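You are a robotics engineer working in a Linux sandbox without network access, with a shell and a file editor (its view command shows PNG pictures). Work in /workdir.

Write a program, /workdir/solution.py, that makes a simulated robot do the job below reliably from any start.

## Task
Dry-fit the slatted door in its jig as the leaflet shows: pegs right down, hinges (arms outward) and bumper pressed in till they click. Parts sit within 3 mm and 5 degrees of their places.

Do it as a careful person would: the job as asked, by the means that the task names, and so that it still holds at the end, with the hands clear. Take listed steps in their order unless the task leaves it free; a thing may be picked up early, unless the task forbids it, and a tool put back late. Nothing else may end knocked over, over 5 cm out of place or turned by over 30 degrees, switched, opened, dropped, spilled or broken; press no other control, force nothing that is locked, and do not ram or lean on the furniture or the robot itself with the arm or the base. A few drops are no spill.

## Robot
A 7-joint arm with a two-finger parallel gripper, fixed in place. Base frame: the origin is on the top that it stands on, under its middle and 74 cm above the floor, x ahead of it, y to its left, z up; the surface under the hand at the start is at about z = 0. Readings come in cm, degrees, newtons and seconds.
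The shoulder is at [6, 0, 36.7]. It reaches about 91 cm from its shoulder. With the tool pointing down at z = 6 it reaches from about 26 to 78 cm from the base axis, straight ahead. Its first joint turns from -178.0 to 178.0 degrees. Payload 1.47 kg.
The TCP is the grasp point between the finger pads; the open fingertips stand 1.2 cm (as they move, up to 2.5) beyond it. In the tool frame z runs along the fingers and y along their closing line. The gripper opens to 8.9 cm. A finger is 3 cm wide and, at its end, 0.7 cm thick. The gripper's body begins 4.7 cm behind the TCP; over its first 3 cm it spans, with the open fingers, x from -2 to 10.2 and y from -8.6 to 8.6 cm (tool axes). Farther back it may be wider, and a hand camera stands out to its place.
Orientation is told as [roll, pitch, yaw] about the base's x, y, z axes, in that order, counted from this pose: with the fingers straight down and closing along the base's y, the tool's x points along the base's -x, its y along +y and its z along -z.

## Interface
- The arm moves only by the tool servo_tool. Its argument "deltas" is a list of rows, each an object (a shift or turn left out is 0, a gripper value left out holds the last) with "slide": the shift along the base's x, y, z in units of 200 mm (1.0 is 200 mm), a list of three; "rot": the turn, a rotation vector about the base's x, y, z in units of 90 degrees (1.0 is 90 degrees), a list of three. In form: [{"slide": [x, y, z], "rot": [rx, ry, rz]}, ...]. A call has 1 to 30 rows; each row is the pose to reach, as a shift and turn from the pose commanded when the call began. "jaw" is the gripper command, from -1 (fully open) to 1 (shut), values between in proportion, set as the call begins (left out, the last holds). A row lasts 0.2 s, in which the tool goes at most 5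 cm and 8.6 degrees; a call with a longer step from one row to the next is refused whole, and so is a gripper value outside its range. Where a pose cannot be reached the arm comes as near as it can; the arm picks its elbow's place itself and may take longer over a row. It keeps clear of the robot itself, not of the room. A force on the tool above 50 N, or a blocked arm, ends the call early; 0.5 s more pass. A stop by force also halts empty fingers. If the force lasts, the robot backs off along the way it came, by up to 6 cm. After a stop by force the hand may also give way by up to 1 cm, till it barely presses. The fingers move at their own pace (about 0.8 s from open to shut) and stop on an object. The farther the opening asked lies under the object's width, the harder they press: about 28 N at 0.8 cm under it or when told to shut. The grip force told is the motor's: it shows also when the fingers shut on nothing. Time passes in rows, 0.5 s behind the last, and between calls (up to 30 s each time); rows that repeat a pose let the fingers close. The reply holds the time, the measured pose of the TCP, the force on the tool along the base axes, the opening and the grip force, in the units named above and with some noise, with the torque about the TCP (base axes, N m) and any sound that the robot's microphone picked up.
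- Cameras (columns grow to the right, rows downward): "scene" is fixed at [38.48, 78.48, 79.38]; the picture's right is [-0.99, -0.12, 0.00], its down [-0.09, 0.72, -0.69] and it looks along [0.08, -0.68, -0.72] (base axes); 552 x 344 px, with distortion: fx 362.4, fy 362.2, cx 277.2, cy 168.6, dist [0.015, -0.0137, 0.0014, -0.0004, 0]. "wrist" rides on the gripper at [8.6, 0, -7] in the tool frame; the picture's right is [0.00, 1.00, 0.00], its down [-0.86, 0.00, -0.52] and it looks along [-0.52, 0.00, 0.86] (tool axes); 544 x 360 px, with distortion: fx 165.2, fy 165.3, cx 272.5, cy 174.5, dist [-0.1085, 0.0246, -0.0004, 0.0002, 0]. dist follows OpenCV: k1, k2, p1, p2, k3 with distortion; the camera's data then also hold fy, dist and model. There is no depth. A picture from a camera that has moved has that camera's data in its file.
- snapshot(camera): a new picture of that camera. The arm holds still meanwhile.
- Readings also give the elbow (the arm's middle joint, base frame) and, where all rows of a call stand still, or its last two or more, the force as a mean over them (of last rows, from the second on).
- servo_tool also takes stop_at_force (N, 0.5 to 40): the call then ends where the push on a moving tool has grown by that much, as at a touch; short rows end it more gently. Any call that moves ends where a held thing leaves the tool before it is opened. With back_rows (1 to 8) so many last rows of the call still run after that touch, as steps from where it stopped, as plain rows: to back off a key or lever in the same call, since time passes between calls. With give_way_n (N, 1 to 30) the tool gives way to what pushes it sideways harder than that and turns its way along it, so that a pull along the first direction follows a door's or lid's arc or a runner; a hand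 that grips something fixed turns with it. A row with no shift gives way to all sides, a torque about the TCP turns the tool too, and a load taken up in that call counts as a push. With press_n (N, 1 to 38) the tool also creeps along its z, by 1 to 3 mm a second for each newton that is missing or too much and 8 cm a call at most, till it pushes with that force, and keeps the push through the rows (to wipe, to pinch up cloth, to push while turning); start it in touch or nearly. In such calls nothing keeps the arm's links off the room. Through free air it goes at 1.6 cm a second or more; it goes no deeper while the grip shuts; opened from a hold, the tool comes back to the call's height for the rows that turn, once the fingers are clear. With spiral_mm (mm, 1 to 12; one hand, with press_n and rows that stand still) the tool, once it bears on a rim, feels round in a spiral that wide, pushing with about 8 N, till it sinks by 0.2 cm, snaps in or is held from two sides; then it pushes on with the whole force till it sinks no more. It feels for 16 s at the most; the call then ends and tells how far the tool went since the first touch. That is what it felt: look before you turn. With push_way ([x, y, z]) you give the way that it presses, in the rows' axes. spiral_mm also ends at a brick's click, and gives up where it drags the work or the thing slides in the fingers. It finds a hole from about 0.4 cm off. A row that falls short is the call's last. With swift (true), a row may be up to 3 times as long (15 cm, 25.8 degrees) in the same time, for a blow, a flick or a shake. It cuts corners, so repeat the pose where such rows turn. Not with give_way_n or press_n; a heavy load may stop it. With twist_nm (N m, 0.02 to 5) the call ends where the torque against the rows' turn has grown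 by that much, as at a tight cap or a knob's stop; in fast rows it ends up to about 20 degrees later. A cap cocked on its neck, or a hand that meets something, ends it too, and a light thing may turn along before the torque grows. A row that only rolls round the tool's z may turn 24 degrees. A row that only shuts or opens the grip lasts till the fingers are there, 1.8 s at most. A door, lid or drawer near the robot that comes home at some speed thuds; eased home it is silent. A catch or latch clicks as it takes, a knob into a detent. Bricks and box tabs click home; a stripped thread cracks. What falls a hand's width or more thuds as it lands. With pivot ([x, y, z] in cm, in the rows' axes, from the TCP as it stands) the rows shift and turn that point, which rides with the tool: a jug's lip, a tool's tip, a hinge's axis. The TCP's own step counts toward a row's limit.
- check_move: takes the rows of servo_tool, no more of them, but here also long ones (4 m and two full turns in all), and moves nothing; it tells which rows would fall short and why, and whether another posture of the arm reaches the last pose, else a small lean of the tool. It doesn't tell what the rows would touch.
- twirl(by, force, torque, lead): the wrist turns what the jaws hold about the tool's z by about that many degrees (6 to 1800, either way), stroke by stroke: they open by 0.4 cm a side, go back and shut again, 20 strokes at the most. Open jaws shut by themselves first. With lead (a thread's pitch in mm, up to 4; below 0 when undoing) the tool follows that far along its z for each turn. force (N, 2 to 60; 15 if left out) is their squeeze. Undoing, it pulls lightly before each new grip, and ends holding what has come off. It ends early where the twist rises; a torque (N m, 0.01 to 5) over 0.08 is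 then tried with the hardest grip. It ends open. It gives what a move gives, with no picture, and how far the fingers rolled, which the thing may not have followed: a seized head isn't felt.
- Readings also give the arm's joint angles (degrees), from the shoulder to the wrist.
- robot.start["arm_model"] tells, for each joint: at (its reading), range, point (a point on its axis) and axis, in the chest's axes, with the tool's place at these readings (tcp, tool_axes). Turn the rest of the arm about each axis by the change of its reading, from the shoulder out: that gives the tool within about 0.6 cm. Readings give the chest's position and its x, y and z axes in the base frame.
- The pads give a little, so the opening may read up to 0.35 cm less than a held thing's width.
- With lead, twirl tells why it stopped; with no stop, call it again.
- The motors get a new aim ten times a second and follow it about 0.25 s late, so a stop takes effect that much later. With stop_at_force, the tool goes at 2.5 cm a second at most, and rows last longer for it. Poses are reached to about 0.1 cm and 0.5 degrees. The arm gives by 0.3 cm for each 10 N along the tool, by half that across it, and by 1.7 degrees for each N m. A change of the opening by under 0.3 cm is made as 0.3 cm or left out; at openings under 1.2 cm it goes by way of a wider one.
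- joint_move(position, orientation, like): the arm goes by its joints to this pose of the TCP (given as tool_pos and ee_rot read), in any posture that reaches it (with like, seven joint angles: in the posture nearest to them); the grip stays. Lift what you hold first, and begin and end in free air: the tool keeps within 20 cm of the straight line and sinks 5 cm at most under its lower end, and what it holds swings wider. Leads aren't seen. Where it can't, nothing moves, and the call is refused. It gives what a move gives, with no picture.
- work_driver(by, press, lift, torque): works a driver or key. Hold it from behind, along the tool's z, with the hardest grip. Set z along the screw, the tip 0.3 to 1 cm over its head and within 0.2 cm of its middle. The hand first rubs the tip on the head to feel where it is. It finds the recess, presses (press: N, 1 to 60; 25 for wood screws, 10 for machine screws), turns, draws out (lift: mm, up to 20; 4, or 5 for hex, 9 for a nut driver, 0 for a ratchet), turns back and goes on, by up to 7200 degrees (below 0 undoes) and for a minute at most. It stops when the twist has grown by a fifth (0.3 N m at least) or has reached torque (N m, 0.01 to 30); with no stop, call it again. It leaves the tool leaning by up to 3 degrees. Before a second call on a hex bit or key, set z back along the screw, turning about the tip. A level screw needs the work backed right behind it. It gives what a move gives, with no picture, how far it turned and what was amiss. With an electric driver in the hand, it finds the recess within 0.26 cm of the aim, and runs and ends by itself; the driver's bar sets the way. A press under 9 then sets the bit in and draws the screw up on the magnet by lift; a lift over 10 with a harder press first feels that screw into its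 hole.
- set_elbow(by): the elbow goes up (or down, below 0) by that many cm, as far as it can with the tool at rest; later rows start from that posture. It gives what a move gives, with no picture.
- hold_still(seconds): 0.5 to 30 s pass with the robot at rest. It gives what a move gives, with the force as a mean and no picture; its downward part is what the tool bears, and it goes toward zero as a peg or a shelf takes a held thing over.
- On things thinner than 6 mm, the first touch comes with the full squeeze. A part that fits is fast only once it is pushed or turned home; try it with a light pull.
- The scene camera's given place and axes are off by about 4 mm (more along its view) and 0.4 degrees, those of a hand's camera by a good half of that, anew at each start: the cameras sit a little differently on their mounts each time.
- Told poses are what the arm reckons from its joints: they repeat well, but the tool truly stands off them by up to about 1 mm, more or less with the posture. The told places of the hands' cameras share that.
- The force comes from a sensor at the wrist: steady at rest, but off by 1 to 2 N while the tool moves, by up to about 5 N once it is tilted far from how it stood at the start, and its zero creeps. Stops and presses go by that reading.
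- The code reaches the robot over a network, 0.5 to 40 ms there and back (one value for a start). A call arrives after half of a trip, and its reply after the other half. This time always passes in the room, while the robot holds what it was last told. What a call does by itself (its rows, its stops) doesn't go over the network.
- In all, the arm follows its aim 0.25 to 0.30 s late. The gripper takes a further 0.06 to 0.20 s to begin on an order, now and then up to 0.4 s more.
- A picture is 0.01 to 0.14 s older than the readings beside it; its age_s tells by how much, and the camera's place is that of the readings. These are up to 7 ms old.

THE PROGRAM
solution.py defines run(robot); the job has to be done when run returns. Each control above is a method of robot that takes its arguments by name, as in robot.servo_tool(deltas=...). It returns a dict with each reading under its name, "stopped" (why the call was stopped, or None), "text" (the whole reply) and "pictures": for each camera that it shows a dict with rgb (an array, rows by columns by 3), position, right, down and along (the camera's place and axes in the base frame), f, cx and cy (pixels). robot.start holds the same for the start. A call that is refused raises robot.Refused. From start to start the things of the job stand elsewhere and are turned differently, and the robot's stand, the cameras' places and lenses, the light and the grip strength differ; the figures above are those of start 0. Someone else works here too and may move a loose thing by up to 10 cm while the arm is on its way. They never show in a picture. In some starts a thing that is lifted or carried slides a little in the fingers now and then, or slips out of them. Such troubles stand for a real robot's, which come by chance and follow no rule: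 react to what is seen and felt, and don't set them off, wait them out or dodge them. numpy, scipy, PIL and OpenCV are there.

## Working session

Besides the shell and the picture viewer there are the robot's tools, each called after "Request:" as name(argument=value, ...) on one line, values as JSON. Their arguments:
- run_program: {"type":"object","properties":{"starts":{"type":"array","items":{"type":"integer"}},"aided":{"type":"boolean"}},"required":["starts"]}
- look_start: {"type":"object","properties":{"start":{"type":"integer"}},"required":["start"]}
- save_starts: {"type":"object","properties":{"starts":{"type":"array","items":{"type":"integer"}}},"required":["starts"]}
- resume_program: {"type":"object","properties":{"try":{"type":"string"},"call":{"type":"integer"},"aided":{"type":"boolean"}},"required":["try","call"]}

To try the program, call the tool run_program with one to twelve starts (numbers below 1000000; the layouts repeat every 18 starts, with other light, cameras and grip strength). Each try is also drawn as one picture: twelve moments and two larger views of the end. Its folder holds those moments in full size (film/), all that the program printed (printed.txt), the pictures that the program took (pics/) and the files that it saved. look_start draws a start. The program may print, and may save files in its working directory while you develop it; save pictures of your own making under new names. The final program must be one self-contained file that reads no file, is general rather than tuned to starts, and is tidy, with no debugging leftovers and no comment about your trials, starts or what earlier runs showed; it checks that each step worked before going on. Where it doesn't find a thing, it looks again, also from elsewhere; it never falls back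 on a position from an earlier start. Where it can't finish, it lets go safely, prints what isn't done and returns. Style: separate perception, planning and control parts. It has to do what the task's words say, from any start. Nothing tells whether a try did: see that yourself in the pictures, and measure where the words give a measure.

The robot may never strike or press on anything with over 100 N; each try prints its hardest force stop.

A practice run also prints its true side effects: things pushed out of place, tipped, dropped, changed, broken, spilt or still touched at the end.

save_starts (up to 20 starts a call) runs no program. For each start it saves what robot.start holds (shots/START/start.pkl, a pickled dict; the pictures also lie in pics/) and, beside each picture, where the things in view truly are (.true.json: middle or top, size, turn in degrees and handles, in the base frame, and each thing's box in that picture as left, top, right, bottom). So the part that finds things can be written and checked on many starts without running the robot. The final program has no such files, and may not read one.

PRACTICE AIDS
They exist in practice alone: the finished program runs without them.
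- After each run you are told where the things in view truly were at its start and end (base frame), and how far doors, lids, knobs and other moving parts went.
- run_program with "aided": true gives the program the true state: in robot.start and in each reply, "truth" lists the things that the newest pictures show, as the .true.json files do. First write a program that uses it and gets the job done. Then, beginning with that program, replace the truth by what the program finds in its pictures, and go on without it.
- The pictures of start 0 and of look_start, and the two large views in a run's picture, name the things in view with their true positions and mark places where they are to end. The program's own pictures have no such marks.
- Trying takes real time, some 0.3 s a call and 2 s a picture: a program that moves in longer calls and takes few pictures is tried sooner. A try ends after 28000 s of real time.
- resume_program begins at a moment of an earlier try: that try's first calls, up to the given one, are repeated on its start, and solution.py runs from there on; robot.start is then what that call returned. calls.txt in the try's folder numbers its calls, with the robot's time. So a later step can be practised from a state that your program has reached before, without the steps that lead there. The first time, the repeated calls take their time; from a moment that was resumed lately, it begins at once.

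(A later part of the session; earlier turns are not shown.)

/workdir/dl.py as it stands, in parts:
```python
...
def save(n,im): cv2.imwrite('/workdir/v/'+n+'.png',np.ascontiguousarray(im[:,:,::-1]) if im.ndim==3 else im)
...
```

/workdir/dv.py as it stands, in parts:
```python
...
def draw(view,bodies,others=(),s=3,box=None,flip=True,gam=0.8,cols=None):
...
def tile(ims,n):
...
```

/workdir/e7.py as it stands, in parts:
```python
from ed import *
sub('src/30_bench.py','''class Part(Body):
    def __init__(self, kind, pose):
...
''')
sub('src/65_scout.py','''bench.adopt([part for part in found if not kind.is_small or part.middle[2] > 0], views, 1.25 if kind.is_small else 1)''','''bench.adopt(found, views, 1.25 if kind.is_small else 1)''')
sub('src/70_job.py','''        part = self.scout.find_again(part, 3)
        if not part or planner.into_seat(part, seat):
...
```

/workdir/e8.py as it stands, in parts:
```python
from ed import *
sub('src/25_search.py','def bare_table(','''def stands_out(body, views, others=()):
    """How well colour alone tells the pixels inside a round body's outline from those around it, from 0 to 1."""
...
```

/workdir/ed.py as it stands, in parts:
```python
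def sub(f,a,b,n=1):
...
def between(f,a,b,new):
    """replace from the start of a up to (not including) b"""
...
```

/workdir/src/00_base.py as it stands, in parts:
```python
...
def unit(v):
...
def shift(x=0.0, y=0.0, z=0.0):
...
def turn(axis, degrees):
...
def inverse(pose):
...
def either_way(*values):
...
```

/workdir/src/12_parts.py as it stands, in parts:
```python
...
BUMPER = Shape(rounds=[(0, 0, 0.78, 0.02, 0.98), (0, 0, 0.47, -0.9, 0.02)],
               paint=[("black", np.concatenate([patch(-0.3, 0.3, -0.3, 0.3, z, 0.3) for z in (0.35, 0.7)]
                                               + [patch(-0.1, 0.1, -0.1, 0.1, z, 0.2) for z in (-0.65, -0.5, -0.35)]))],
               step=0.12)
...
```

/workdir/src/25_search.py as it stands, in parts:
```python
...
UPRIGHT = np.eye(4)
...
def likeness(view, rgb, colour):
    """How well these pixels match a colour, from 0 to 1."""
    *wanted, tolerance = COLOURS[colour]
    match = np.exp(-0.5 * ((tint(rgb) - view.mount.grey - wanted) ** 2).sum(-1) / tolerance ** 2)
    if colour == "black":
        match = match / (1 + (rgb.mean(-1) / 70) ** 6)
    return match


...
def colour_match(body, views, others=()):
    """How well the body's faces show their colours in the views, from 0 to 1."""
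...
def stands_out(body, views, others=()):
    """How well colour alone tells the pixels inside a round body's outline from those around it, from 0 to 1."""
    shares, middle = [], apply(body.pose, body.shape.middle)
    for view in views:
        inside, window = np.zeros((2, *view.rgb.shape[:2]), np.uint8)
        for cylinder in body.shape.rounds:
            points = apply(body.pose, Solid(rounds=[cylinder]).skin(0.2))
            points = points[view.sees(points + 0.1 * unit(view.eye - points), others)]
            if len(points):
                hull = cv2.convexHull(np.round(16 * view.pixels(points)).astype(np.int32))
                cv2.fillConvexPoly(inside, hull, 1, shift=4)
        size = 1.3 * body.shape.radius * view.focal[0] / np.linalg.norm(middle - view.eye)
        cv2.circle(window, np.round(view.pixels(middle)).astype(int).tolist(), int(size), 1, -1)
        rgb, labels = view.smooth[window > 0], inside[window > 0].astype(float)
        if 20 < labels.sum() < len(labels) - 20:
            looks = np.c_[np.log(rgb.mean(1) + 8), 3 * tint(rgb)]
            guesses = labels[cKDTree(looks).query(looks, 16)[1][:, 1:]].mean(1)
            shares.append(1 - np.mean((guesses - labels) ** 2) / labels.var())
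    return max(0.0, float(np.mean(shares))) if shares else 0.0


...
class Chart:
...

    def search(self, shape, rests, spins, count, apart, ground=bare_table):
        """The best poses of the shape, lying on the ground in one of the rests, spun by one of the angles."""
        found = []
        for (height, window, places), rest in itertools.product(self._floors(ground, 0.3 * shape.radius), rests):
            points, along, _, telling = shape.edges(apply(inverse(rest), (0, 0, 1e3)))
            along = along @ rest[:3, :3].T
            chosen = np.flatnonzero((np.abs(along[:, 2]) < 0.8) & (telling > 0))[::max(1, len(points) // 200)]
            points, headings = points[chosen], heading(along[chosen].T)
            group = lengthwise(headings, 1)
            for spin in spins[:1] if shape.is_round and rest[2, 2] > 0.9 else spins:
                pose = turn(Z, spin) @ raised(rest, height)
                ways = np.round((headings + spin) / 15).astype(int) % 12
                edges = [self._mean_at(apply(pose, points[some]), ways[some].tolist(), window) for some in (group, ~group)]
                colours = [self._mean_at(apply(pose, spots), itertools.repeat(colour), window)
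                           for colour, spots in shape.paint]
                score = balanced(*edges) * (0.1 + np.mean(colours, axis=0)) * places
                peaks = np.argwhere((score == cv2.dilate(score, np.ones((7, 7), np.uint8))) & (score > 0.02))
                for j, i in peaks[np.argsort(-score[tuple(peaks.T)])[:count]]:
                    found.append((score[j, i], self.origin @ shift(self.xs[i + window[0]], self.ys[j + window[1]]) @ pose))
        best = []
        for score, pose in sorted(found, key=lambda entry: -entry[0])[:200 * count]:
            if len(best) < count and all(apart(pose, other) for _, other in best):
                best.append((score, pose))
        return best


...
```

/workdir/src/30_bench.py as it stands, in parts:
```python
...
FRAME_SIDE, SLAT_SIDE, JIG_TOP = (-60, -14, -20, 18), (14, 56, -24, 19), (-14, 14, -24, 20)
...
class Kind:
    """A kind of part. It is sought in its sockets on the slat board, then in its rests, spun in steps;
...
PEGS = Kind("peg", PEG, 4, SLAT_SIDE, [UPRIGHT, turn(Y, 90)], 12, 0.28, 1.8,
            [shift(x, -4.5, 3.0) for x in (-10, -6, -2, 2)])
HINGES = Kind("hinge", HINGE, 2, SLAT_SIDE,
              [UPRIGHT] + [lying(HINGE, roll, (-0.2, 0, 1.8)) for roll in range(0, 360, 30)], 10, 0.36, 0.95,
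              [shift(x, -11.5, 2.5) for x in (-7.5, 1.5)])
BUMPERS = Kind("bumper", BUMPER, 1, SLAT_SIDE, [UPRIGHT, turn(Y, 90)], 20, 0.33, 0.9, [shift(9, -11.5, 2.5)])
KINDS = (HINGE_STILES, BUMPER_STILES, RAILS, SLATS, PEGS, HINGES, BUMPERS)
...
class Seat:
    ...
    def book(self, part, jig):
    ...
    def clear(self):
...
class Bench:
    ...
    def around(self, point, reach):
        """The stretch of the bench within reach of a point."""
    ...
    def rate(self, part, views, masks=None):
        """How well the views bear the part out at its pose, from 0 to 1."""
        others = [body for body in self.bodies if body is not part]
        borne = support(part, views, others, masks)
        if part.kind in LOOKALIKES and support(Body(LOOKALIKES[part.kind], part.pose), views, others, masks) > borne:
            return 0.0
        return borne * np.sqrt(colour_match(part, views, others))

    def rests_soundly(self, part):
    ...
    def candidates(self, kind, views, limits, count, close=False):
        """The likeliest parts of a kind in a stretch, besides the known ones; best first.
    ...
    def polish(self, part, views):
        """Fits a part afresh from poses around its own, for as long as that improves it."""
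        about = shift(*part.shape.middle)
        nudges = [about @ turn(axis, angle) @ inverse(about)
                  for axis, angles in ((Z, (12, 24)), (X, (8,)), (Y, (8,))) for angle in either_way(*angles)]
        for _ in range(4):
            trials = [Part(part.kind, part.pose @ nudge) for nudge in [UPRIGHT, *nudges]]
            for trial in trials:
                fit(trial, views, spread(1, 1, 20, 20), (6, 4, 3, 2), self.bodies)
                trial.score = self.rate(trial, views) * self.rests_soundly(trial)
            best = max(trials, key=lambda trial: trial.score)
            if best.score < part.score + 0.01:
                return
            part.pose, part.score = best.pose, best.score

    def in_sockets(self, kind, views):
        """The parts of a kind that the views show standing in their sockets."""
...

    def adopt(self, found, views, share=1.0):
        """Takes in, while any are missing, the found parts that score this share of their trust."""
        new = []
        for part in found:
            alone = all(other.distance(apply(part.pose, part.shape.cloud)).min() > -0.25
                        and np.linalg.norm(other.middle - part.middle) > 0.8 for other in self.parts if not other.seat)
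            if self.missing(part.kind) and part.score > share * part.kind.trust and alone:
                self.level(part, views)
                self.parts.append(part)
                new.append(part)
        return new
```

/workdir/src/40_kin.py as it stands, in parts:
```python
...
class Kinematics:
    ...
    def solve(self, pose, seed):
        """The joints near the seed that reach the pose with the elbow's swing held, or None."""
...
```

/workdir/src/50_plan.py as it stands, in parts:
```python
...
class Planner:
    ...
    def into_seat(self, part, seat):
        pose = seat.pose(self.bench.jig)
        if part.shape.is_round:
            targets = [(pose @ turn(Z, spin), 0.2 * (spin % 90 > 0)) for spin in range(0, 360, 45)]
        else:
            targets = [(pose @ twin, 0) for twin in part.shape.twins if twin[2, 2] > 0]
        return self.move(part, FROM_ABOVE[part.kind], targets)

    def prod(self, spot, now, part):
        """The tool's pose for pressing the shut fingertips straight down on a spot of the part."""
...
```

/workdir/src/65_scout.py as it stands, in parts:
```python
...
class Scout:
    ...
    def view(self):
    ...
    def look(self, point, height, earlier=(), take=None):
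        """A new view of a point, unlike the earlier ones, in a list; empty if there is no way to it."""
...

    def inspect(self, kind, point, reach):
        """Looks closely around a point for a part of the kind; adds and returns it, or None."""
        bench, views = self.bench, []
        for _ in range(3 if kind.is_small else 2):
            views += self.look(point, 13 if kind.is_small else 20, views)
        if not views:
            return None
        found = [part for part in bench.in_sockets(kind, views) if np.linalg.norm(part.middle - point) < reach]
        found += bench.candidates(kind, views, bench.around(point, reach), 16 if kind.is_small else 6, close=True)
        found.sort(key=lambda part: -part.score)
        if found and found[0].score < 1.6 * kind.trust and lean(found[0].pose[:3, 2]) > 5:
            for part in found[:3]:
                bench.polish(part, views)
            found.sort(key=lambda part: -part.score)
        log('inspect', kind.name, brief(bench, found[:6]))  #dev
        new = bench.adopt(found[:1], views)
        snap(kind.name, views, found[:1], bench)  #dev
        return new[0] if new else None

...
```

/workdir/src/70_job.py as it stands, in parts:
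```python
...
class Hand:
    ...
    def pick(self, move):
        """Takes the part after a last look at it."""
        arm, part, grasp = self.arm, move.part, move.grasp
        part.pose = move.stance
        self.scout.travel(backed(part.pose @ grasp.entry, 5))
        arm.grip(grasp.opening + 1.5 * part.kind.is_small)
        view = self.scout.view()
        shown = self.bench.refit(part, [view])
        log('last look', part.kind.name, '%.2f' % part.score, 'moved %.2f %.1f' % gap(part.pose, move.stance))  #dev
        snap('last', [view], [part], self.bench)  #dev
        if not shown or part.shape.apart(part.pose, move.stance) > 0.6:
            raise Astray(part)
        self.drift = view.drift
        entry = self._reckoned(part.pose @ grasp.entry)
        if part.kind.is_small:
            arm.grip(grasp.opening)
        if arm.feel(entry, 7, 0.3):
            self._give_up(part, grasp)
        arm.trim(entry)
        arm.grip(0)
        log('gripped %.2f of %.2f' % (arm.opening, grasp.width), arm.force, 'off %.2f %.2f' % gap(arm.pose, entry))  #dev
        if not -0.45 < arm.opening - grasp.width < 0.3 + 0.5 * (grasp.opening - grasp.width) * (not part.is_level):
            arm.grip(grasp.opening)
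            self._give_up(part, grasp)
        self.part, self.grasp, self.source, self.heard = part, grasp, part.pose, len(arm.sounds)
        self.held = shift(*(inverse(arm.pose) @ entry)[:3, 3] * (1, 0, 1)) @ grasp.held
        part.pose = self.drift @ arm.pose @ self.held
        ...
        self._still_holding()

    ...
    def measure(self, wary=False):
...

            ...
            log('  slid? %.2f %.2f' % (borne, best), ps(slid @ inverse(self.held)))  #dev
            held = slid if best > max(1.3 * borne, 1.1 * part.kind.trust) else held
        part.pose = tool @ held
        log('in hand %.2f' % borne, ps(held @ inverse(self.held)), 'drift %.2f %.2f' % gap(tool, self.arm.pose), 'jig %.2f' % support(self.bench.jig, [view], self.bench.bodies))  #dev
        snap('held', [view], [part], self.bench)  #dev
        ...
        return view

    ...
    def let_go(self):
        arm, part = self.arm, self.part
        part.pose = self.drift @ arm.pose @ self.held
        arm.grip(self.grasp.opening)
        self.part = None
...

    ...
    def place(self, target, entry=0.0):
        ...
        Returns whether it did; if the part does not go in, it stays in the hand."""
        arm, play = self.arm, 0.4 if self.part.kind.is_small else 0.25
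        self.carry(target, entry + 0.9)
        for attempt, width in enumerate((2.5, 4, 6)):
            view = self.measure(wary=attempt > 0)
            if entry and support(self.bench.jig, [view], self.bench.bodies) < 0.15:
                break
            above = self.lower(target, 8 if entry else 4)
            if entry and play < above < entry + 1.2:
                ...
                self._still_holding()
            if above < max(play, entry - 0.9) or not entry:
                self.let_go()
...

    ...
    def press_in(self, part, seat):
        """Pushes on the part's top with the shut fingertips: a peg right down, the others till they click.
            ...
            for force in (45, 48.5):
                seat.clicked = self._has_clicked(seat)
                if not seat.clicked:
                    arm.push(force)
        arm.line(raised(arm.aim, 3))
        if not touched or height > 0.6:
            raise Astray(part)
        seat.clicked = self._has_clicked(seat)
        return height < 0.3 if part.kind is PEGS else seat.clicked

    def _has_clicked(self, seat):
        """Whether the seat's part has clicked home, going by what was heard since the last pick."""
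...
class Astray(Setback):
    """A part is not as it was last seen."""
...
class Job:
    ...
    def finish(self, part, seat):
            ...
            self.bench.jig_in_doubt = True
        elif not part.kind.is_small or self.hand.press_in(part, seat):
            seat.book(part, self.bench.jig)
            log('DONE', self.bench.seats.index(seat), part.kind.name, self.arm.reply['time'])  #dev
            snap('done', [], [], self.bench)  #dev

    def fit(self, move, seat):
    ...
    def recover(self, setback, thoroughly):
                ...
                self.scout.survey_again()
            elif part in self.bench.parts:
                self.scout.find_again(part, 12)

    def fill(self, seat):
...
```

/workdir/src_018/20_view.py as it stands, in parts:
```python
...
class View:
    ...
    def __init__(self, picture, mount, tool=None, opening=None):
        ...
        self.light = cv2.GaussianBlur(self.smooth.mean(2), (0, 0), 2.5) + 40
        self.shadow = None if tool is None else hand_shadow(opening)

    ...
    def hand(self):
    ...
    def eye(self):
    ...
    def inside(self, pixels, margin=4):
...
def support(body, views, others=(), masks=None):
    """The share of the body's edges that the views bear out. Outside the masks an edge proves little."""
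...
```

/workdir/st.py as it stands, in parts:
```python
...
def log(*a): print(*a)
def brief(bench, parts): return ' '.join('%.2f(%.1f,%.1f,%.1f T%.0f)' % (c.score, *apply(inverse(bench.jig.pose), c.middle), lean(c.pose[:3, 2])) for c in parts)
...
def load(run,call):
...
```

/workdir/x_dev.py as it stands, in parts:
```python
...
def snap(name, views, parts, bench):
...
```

View /workdir/v/a.png

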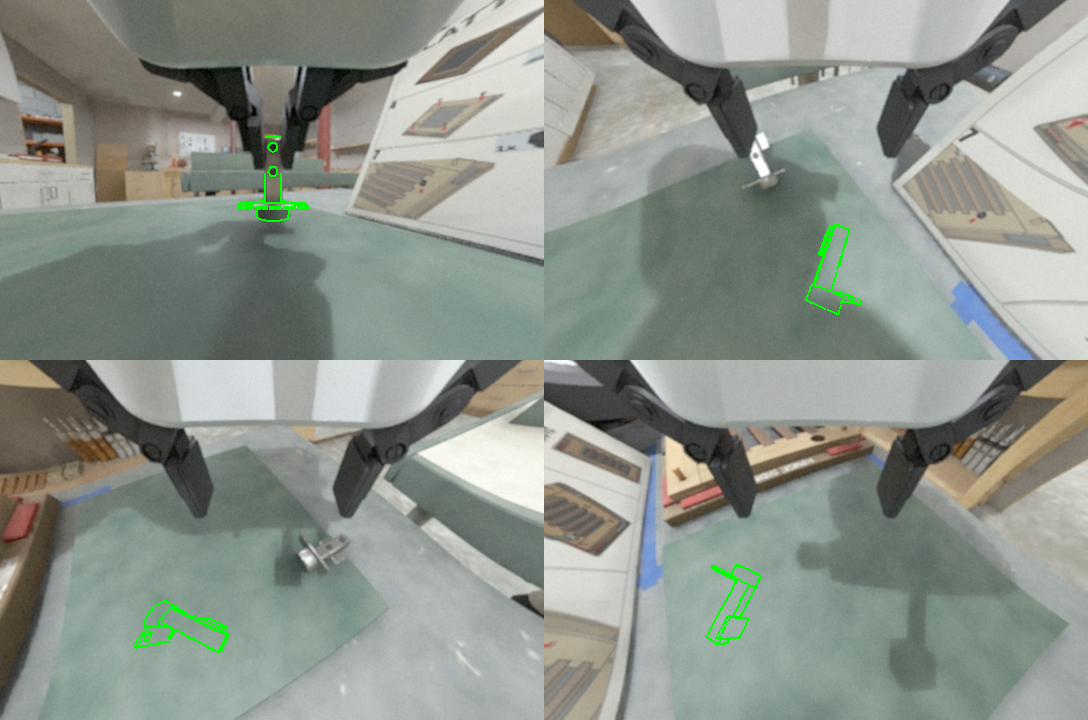

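```bash
cd /workdir && cat > e9.py <<'EOF'
from ed import *
sub('src/25_search.py','''        rgb, labels = view.smooth[window > 0], inside[window > 0].astype(float)
''','''        window = window * view.clear() > 0
        rgb, labels = view.smooth[window], inside[window].astype(float)
''')
sub('src/25_search.py','(rgb.mean(-1) / 70) ** 6','(rgb.mean(-1) / max(70, 0.75 * view.brightness)) ** 6')
sub('src/20_view.py','''        self.shadow = None if''','''        self.brightness = float(np.median(self.rgb[::4, ::4]))
        self.shadow = None if''')
sub('src/30_bench.py','''        return borne * np.sqrt(colour_match(part, views, others))
''','''        if part.kind is BUMPERS and borne > 0.2:
            borne *= (stands_out(part, views, others) / 0.75) ** 2
        return borne * np.sqrt(colour_match(part, views, others))
''')
sub('src/30_bench.py','''        nudges = [about @ turn(axis, angle) @ inverse(about)
                  for axis, angles in ((Z, (12, 24)), (X, (8,)), (Y, (8,))) for angle in either_way(*angles)]
''','''        if part.shape.is_round:
            nudges = [turn(axis, angle) for axis in (X, Y) for angle in either_way(20, 90)]
            nudges += [turn(X, 180), shift(z=0.3), shift(z=-0.3)]
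        else:
            nudges = [turn(axis, angle) for axis, size in ((X, 8), (Y, 8), (Z, 12), (Z, 24)) for angle in (size, -size)]
        nudges = [about @ nudge @ inverse(about) for nudge in nudges]
''')
sub('src/30_bench.py','''BUMPERS = Kind("bumper", BUMPER, 1, SLAT_SIDE, [UPRIGHT, turn(Y, 90)], 20, 0.33, 0.9, [shift(9, -11.5, 2.5)])''','''BUMPERS = Kind("bumper", BUMPER, 1, SLAT_SIDE, [UPRIGHT, turn(Y, 90), turn(Y, 180)], 20, 0.3, 0.9,
               [shift(9, -11.5, 2.5)])''')
sub('src/25_search.py','shape.is_round and rest[2, 2] > 0.9','shape.is_round and abs(rest[2, 2]) > 0.9')
between('src/65_scout.py','    def inspect(self','    def search(self','''    def inspect(self, kind, point, *reaches):
        """Looks closely for a part of the kind, within growing reaches of a point; adds and returns it, or None."""
        bench, views = self.bench, []
        for _ in range(3 if kind.is_small else 2):
            views += self.look(point, 13 if kind.is_small else 20, views)
        for reach in reaches if views else ():
            found = bench.best_near(kind, views, point, reach)
            log('inspect', kind.name, brief(bench, found[:3]))  #dev
            snap(kind.name, views, found[:1], bench)  #dev
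            for part in bench.adopt(found[:1], views):
                part.is_vague = kind.is_small and np.linalg.norm((part.middle - point)[:2]) > 6
                return part
        return None

    def find_again(self, part):
        """Forgets where the part was and looks for it around there. Returns it afresh, or None."""
        self.bench.parts.remove(part)
        point = np.minimum(part.middle, (np.inf, np.inf, 5))
        return self.inspect(part.kind, point, *(3.5, 14)[not part.kind.is_small:])

''')
sub('src/30_bench.py','''    def adopt(self''','''    def best_near(self, kind, views, point, reach):
        """The likeliest poses of a part of the kind that close views show around a point; best first."""
        found = [part for part in self.in_sockets(kind, views) if np.linalg.norm(part.middle - point) < reach]
        found += self.candidates(kind, views, self.around(point, reach), 16 if kind.is_small else 6, reach < 6)
        found.sort(key=lambda part: -part.score)
        if found and found[0].score < 1.6 * kind.trust:
            for part in found[:3]:
                self.polish(part, views)
        return sorted(found, key=lambda part: -part.score)

    def adopt(self''')
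s=open('src/70_job.py').read()
import re
s=re.sub(r'find_again\(part, \d+\)','find_again(part)',s)
open('src/70_job.py','w').write(s)
sub('src/70_job.py','''            elif part in self.bench.parts:
                self.scout.find_again(part)
''','''            elif part in self.bench.parts and not self.scout.find_again(part):
                self.scout.search(part.kind)
''')
sub('src/70_job.py','''        if not -0.45 < arm.opening - grasp.width < 0.3 + 0.5 * (grasp.opening - grasp.width) * (not part.is_level):
''','''        askew = 0 if part.is_level or part.shape.is_round else 0.5 * (grasp.opening - grasp.width)
        if not -0.45 < arm.opening - grasp.width < 0.32 + askew:
''')
sub('src/70_job.py','''            held = slid if best > max(1.3 * borne, 1.1 * part.kind.trust) else held
        part.pose = tool @ held
''','''            if best > max(1.3 * borne, 1.1 * part.kind.trust):
                borne, held = best, slid
        part.pose, part.score = tool @ held, borne
''')
sub('src/70_job.py','''            if entry and support(self.bench.jig, [view], self.bench.bodies) < 0.15:
                break
''','''            amiss = part.score < 0.15 and part.kind is not PEGS
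            if entry and (amiss or support(self.bench.jig, [view], self.bench.bodies) < 0.15):
                break
''')
sub('src/70_job.py','''        arm, play = self.arm, 0.4 if self.part.kind.is_small else 0.25
''','''        arm, part = self.arm, self.part
        play = 0.4 if part.kind.is_small else 0.25
''')
sub('src/70_job.py','if above < max(play, entry - 0.9) or not entry:','if above < max(play, 0.6 * entry * part.kind.is_small) or not entry:')
sub('src/70_job.py','''        elif not part.kind.is_small or self.hand.press_in(part, seat):
            seat.book(part, self.bench.jig)
            log('DONE', self.bench.seats.index(seat), part.kind.name, self.arm.reply['time'])  #dev
            snap('done', [], [], self.bench)  #dev
''','''            return
        if part.kind.is_small and not self.hand.press_in(part, seat):
            raise Astray(part)
        seat.book(part, self.bench.jig)
        log('DONE', self.bench.seats.index(seat), part.kind.name, self.arm.reply['time'])  #dev
        snap('done', [], [], self.bench)  #dev
''')
sub('src/70_job.py','''        if not touched or height > 0.6:
            raise Astray(part)
        seat.clicked = self._has_clicked(seat)
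        return height < 0.3 if part.kind is PEGS else seat.clicked
''','''        seat.clicked = self._has_clicked(seat)
        return touched and (height < 0.3 if part.kind is PEGS else height < 0.6 and seat.clicked)
''')
EOF
python3 e9.py; awk '$1>=168 && $1<=183' runs/025_start31/log.txt | cut -c1-170; cat > t58.py <<'EOF'
from st import *
def go(run,call,kind,reaches):
    b,V,F=load(run,call); p=F[0]
    b.parts=[q for q in b.parts if q is not p]
    pt=np.linalg.solve(sum(np.eye(3)-np.outer(d,d) for d in [unit(p.middle-v.eye) for v in V]),sum((np.eye(3)-np.outer(d,d))@v.eye for v,d in [(v,unit(p.middle-v.eye)) for v in V]))
    o=[]
    for r in reaches:
        t=time.time(); f=b.best_near(kind,V,pt,r); o.append(brief(b,f[:2])+' %.0fs'%(time.time()-t))
    print(run,call,' | '.join(o),flush=True); return b,V,f
if sys.argv[1]=='b':
    for c in (517,523,546,569,590,599,622,633,656,679): go('025_start23',c,BUMPERS,(3.5,))
else:
    b,V,f=go('025_start31',183,PEGS,(3.5,14))
    save('a',tile([draw(v,f[:1],b.bodies,s=1,gam=.8) for v in V],2))
    go('025_start31',324,PEGS,(3.5,)); go('025_start23',362,HINGES,(14,))
    for r,c in (('022_start20',523),('022_start20',596),('024',581),('025_start31',569)): go(r,c,BUMPERS,(3.5,14))
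EOF
(python3 t58.py b > o58.txt 2>&1 &); python3 t58.py p; cat o58.txt
```

```text
169 gripped 0.96 of 0.94 [0.4  0.02 0.19] off 0.07 0.37
172 SETBACK the peg slipped out
183 inspect peg 0.16(-9.4,-13.7,3.8 T0) 0.10(-17.2,-14.7,0.6 T92) 0.07(-2.7,-17.4,2.5 T91) 0.04(-13.8,-15.2,3.2 T94) 0.04(-3.1,-16.5,4.0 T88) 0.04(-2.9,-16.6,3.9 T9)
183 MOVE peg 1.19 [32.10 -4.36 5.77 | 180.0 0.0 180.0]
025_start31 183 0.31(-9.6,-13.3,3.2 T30) 0.07(-12.6,-16.4,2.3 T97) 4s | 0.31(-9.6,-13.3,3.2 T30) 0.11(-2.7,-17.4,2.5 T91) 4s
025_start31 324 0.46(-11.4,-11.9,4.3 T90) 0.46(-11.8,-11.7,3.4 T91) 4s
025_start23 362 0.27(-43.1,11.0,2.2 T110) 4s
022_start20 523 0.59(39.4,-21.0,0.7 T85) 0.23(39.9,-21.1,0.8 T174) 1s | 0.33(39.7,-21.1,0.6 T162) 0.16(41.4,-21.0,0.8 T9) 6s
022_start20 596 0.84(18.2,0.6,2.1 T1) 0.43(18.1,0.6,2.3 T178) 1s | 0.84(18.2,0.6,2.1 T1) 0.16(5.8,2.2,3.6 T93) 2s
024 581 0.54(37.0,-20.8,0.7 T86) 0.53(37.0,-20.8,0.7 T87) 9s | 0.53(37.0,-20.8,0.7 T85) 0.16(49.1,-32.1,0.8 T90) 6s
025_start31 569 0.61(37.0,-15.4,1.9 T93) 0.25(37.8,-15.8,1.9 T91) 1s | 0.36(37.4,-15.6,1.7 T179) 0.24(36.4,-15.2,1.6 T10) 6s
025_start23 517 0.13(54.0,-22.2,0.3 T87) 0.13(50.0,-22.5,0.5 T89) 5s
025_start23 523 0.58(39.9,-15.9,2.1 T75) 0.57(39.9,-15.9,2.1 T77) 10s
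025_start23 546 0.55(-30.9,11.1,1.8 T89) 0.55(-30.9,11.2,1.8 T88) 10s
025_start23 569 0.59(-31.1,10.5,2.0 T81) 0.43(-31.3,10.9,1.7 T165) 7s
025_start23 590 0.12(52.1,-22.4,0.9 T173) 0.12(47.5,-22.5,0.7 T178) 3s
025_start23 599 0.19(27.5,18.5,1.0 T102) 0.17(26.3,16.3,2.0 T176) 4s
```

View /workdir/v/a.png

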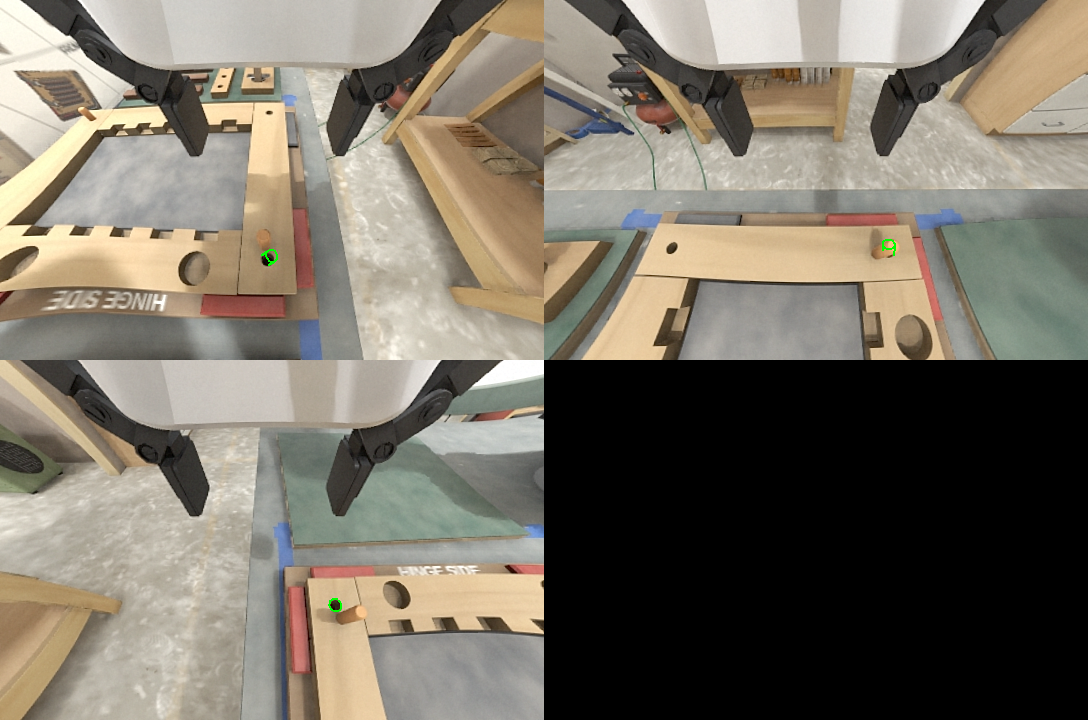

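```bash
cd /workdir && wc -l src/*.py && cat src/30_bench.py
```

```text
   106 src/00_base.py
   156 src/10_shape.py
    86 src/12_parts.py
   250 src/20_view.py
   179 src/25_search.py
   315 src/30_bench.py
   106 src/40_kin.py
    22 src/45_room.py
    73 src/48_grasps.py
   198 src/50_plan.py
   132 src/60_arm.py
   185 src/65_scout.py
   362 src/70_job.py
  2170 total
# ======================================================================================
# Perception: the kinds of parts, their seats in the jig, and what is on the bench
# ======================================================================================

# Stretches of the bench in the jig's frame: x0, x1, y0, y1.
FRAME_SIDE, SLAT_SIDE, JIG_TOP = (-60, -14, -20, 18), (14, 56, -24, 19), (-14, 14, -24, 20)


def resting(shape, attitude):
    """The shape in this attitude on the ground, with its middle over the origin."""
    x, y, _ = apply(attitude, shape.middle)
    return shift(-x, -y, -apply(attitude, shape.cloud)[:, 2].min()) @ attitude


def lying(shape, roll, middle):
    """The shape on its side, rolled about its z axis, with its middle as low as it gets."""
    poses = (resting(shape, turn(Y, tilt) @ turn(Z, roll)) for tilt in range(72, 109, 3))
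    return min(poses, key=lambda pose: apply(pose, middle)[2])


class Kind:
    """A kind of part. It is sought in its sockets on the slat board, then in its rests, spun in steps;
    a sighting counts from the score trust on. entry is how far above its seat it may first touch."""

    def __init__(self, name, shape, count, home, rests, spin, trust, entry, sockets=()):
        self.name, self.shape, self.count, self.home = name, shape, count, home
        self.rests = [resting(shape, rest) for rest in rests]
        self.beds = [rest for rest in self.rests[1:] if lean(rest[:3, 2]) < 92]
        self.spin, self.trust, self.entry, self.sockets = spin, trust, entry, sockets
        self.is_small = bool(sockets)


HINGE_STILES = Kind("hinge stile", HINGE_STILE, 1, FRAME_SIDE, [UPRIGHT], 2, 0.38, 0.62)
BUMPER_STILES = Kind("bumper stile", BUMPER_STILE, 1, FRAME_SIDE, [UPRIGHT], 2, 0.38, 0.62)
RAILS = Kind("rail", RAIL, 2, FRAME_SIDE, [UPRIGHT], 2, 0.4, 0.9)
SLATS = Kind("slat", SLAT, 5, SLAT_SIDE, [UPRIGHT], 3, 0.42, 1.2)
PEGS = Kind("peg", PEG, 4, SLAT_SIDE, [UPRIGHT, turn(Y, 90)], 12, 0.28, 1.8,
            [shift(x, -4.5, 3.0) for x in (-10, -6, -2, 2)])
HINGES = Kind("hinge", HINGE, 2, SLAT_SIDE,
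              [UPRIGHT] + [lying(HINGE, roll, (-0.2, 0, 1.8)) for roll in range(0, 360, 30)], 10, 0.36, 0.95,
              [shift(x, -11.5, 2.5) for x in (-7.5, 1.5)])
BUMPERS = Kind("bumper", BUMPER, 1, SLAT_SIDE, [UPRIGHT, turn(Y, 90), turn(Y, 180)], 20, 0.3, 0.9,
               [shift(9, -11.5, 2.5)])
KINDS = (HINGE_STILES, BUMPER_STILES, RAILS, SLATS, PEGS, HINGES, BUMPERS)
LOOKALIKES = {HINGE_STILES: BUMPER_STILE, BUMPER_STILES: HINGE_STILE}


class Part(Body):
    """A part as last seen. A vague one has been seen from too far to tell how it lies."""

    def __init__(self, kind, pose):
        super().__init__(kind.shape, pose)
        self.kind, self.score, self.seat = kind, 0.0, None
        self.is_level = self.is_vague = False

    @property
    def middle(self):
        return apply(self.pose, self.shape.middle)


class Seat:
    """Where a part belongs in the jig. It follows its bearers: (seat, spot in the jig's frame)."""

    def __init__(self, kind, drawn, bearers=()):
        self.kind, self.drawn, self.bearers = kind, drawn, bearers
        self.part, self.clicked = None, False

    @property
    def is_open(self):
        return not self.part and all(seat.part for seat, _ in self.bearers)

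    def pose(self, jig):
        step = np.zeros(6)
        if self.bearers:
            drawn = np.array([spot for _, spot in self.bearers], float)
            truly = np.array([apply(inverse(jig.pose) @ seat.part.pose @ inverse(seat.drawn), spot)
                              for seat, spot in self.bearers])
            step[:2] = (truly - drawn).mean(0)[:2]
            if not self.kind.shape.is_round:
                step[5] = np.radians(wrap(heading(truly[1] - truly[0]) - heading(drawn[1] - drawn[0])))
        return jig.pose @ moved(self.drawn, step)

    def holds(self, part, jig):
        """Whether the part, as last seen, sits here. A small one may still stand proud."""
        pose = self.pose(jig)
        if not self.kind.is_small:
            return part.shape.apart(part.pose, pose) < 0.4
        spun = abs(np.degrees(difference(part.pose, pose)[5]))
        return part.shape.apart(part.pose, pose) < 0.7 and (part.shape.is_round or spun < 3.5)

    def book(self, part, jig):
        pose = self.pose(jig)
        twin = min(part.shape.twins, key=lambda twin: gap(part.pose @ twin, pose)[1])
        part.pose, part.seat, self.part = pose if self.kind.is_small else part.pose @ twin, self, part

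    def clear(self):
        self.part.seat = self.part = None


def leaflet_steps():
    """The seats in the leaflet's order."""
    left = Seat(HINGE_STILES, shift(-9.5, 0, 2.9))
    right = Seat(BUMPER_STILES, shift(9.5, 0, 2.9) @ HALF_TURN)
    rails = {y: Seat(RAILS, shift(0, y, 2.9), [(left, (-9.5, y, 2.9)), (right, (9.5, y, 2.9))])
             for y in (13.75, -13.75)}
    pegs = [Seat(PEGS, shift(x, y, 3.8), [(stile, (x, y, 2.9)), (rails[y], (x, y, 3.8))])
            for y in rails for x, stile in ((-9.5, left), (9.5, right))]
    slats = [Seat(SLATS, shift(0, y, 3.18), [(left, (-7.5, y, 3.8)), (right, (7.5, y, 3.8))]) for y in SLAT_ROWS]
    hinges = [Seat(HINGES, shift(-10.2, y, 3.8), [(left, (-10.2, y + end, 3.8)) for end in (-1, 1)])
              for y in (7.8, -7.8)]
    bumper = Seat(BUMPERS, shift(10.1, 0, 3.8), [(right, (10.1, 0, 3.8))])
    return [left, right, *rails.values(), *pegs, *slats, *hinges, bumper]


class Bench:
    """The jig, the boards and the parts, as last seen. origin is where the jig stood at first."""

    def __init__(self):
        self.stand, self.jig, self.boards, self.parts = Body(ROBOT_STAND, np.eye(4)), None, [], []
        self.seats, self.origin, self.jig_in_doubt = leaflet_steps(), None, False

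    @property
    def fixtures(self):
        return [self.jig, *self.boards]

    @property
    def bodies(self):
        return [self.stand, *self.fixtures, *self.parts]

    @property
    def landmarks(self):
        """What stands still and shows sharp edges."""
        return ([body for body in self.fixtures if body.shape is not FRAME_BOARD]
                + [part for part in self.parts if part.seat and not part.kind.is_small])

    def sockets(self, kind):
        """The poses at which something holds a part of the kind: on the slat board, and in the jig."""
        return ([board.pose @ socket for board in self.boards if board.shape is SLAT_BOARD for socket in kind.sockets]
                + [seat.pose(self.jig) for seat in self.seats if seat.kind is kind and seat.is_open])

    def at(self, x, y, z=0.0):
        return apply(self.jig.pose, (x, y, z))

    def around(self, point, reach):
        """The stretch of the bench within reach of a point."""
        x, y, _ = apply(inverse(self.jig.pose), point)
        return x - reach, x + reach, y - reach, y + reach

    def loose(self, kind):
        return [part for part in self.parts if part.kind is kind and not part.seat]

    def missing(self, kind):
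        return kind.count - sum(part.kind is kind for part in self.parts)

    def room(self, points, but=()):
        """How far each point stays from the table, the leaflet (it leans back behind the jig) and all else."""
        _, y, z = apply(inverse(self.origin), points).T
        result = np.minimum(z, np.maximum((21.8 - y) * 0.866 + z * 0.5, z - 27))
        middle = points.mean(0)
        reach = np.linalg.norm(points - middle, axis=1).max() + 3
        for body in self.bodies:
            if body not in but and body.distance(middle[None], 0)[0] < reach:
                result = np.minimum(result, body.distance(points))
        return result

    def ground(self, spots):
        """The height of what a part would lie on, at these spots in the jig's frame."""
        points = apply(self.jig.pose, np.c_[spots.reshape(-1, 2), np.zeros(spots.size // 2)])
        heights = np.zeros(len(points))
        for height in (1.2, 2.0, 2.55, 3.8):
            for body in self.fixtures + [part for part in self.parts if part.seat]:
                heights[body.distance(points + (height - 0.3) * Z, 0) < 0] = height
        return heights.reshape(spots.shape[:-1])

    def rate(self, part, views, masks=None):
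        """How well the views bear the part out at its pose, from 0 to 1."""
        others = [body for body in self.bodies if body is not part]
        borne = support(part, views, others, masks)
        if part.kind in LOOKALIKES and support(Body(LOOKALIKES[part.kind], part.pose), views, others, masks) > borne:
            return 0.0
        if part.kind is BUMPERS and borne > 0.2:
            borne *= (stands_out(part, views, others) / 0.75) ** 2
        return borne * np.sqrt(colour_match(part, views, others))

    def rests_soundly(self, part):
        """Whether the part lies before the leaflet's stand, and neither floats nor sticks in something."""
        room = self.room(apply(part.pose, part.shape.cloud), [part])
        return apply(inverse(self.origin), part.middle)[1] < 19 and room.min() < 0.5 and np.mean(room < -0.3) < 0.1

    def level(self, part, views):
        """Sets the part upright on what is under it, if the views fit that as well."""
        local = inverse(self.jig.pose) @ part.pose
        part.is_level = False
        if lean(local[:3, 2]) < 20:
            holes = [inverse(self.jig.pose) @ pose for pose in self.sockets(part.kind)]
            heights = [hole[2, 3] for hole in holes if np.linalg.norm(hole[:3, 3] - local[:3, 3]) < 0.7]
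            heights.append(self.ground(apply(local, part.shape.cloud)[:, :2]).max() + part.kind.rests[0][2, 3])
            trial = Part(part.kind, self.jig.pose @ frame(local[:3, 0], Z, (*local[:2, 3], heights[0])))
            others = [body for body in self.bodies if body is not part]
            fit(trial, views, FLAT, (3, 2), others)
            if abs(heights[0] - local[2, 3]) < 0.6 and support(trial, views, others) > 0.87 * support(part, views, others):
                part.pose, part.is_level = trial.pose, True

    def refit(self, part, views, belief=spread(0.3, 0.3, 5, 5)):
        """Follows a known part into new views. Returns whether they show it."""
        before = part.pose
        fit(part, views, FLAT if part.is_level else belief, (4, 3, 2), self.bodies)
        part.score = self.rate(part, views)
        if part.score < 0.9 * part.kind.trust:
            part.pose = before
        return part.pose is not before

    def follow_jig(self, views):
        """Sets the jig, and the parts in it, to where the views show it."""
        def put(pose):
            for part in carried:
                part.pose = pose @ inverse(self.jig.pose) @ part.pose
            self.jig.pose = pose

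        def settle(pose):
            put(pose)
            jig = Body(JIG, pose)
            fit(jig, views, spread(1.5, 1e-4, 1e-4, 4), (5, 3, 2), carried)
            return support(jig, views, carried), jig.pose

        carried, before = [part for part in self.parts if part.seat], self.jig.pose
        trials = [settle(before)]
        if trials[0][0] < 0.4:
            jig = find_fixture(JIG, views, before, (-12, 12, -12, 12), np.arange(-30, 31, 2))
            trials += [settle(jig.pose)] if jig else []
        _, pose = max(trials, key=lambda trial: trial[0])
        log('review', [round(float(t[0]), 2) for t in trials], ps(inverse(self.origin) @ pose), '%.2f' % JIG.apart(pose, before))  #dev
        put(pose if JIG.apart(pose, before) > 0.18 else before)
        for view in views:
            register(view, self.landmarks, self.bodies)
        for seat in self.seats:
            if seat.part and seat.kind.is_small:
                seat.part.pose = seat.pose(self.jig)
            elif seat.part:
                fit(seat.part, views, spread(0.03, 0.01, 0.02, 0.2), (3, 2), self.bodies)
        self.jig_in_doubt = False

    def candidates(self, kind, views, limits, count, close=False):
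        """The likeliest parts of a kind in a stretch, besides the known ones; best first.
        Close up they may be several poses of one thing."""
        def apart(pose, other):
            if close:
                return shape.apart(pose, other) > min(2.5, 0.5 * shape.radius)
            return np.linalg.norm(apply(pose, shape.middle) - apply(other, shape.middle)) > min(3, shape.radius)

        shape = kind.shape
        chart = Chart(views, self.jig.pose, limits, 0.1 + 0.6 * shape.step, shape.radius, self.parts, self.fixtures)
        spins = np.arange(0, 180 if len(shape.twins) > 1 else 360, kind.spin)
        found = []
        for _, pose in chart.search(shape, kind.rests, spins, count, apart, self.ground):
            part = Part(kind, pose)
            fit(part, views, spread(1, 0.5, 10, 10), (4, 3, 2), self.bodies)
            if self.rests_soundly(part):
                part.score, part.is_vague = self.rate(part, views, chart.masks), kind.is_small and not close
                found.append(part)
        return sorted(found, key=lambda part: -part.score)

    def polish(self, part, views):
        """Fits a part afresh from poses around its own, for as long as that improves it."""
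        about = shift(*part.shape.middle)
        if part.shape.is_round:
            nudges = [turn(axis, angle) for axis in (X, Y) for angle in either_way(20, 90)]
            nudges += [turn(X, 180), shift(z=0.3), shift(z=-0.3)]
        else:
            nudges = [turn(axis, angle) for axis, size in ((X, 8), (Y, 8), (Z, 12), (Z, 24)) for angle in (size, -size)]
        nudges = [about @ nudge @ inverse(about) for nudge in nudges]
        for _ in range(4):
            trials = [Part(part.kind, part.pose @ nudge) for nudge in [UPRIGHT, *nudges]]
            for trial in trials:
                fit(trial, views, spread(1, 1, 20, 20), (6, 4, 3, 2), self.bodies)
                trial.score = self.rate(trial, views) * self.rests_soundly(trial)
            best = max(trials, key=lambda trial: trial.score)
            if best.score < part.score + 0.01:
                return
            part.pose, part.score = best.pose, best.score

    def in_sockets(self, kind, views):
        """The parts of a kind that the views show standing in their sockets."""
        found = []
        for socket in self.sockets(kind):
            part = Part(kind, socket)
            if all(np.linalg.norm(other.middle - part.middle) > 1 for other in self.parts):
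                fit(part, views, spread(0.08, 0.02, 0.03, 5), (3, 2), self.bodies)
                part.score = self.rate(part, views)
                found.append(part)
        return found

    def best_near(self, kind, views, point, reach):
        """The likeliest poses of a part of the kind that close views show around a point; best first."""
        found = [part for part in self.in_sockets(kind, views) if np.linalg.norm(part.middle - point) < reach]
        found += self.candidates(kind, views, self.around(point, reach), 16 if kind.is_small else 6, reach < 6)
        found.sort(key=lambda part: -part.score)
        if found and found[0].score < 1.6 * kind.trust:
            for part in found[:3]:
                self.polish(part, views)
        return sorted(found, key=lambda part: -part.score)

    def adopt(self, found, views, share=1.0):
        """Takes in, while any are missing, the found parts that score this share of their trust."""
        new = []
        for part in found:
            alone = all(other.distance(apply(part.pose, part.shape.cloud)).min() > -0.25
                        and np.linalg.norm(other.middle - part.middle) > 0.8 for other in self.parts if not other.seat)
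            if self.missing(part.kind) and part.score > share * part.kind.trust and alone:
                self.level(part, views)
                self.parts.append(part)
                new.append(part)
        return new
```

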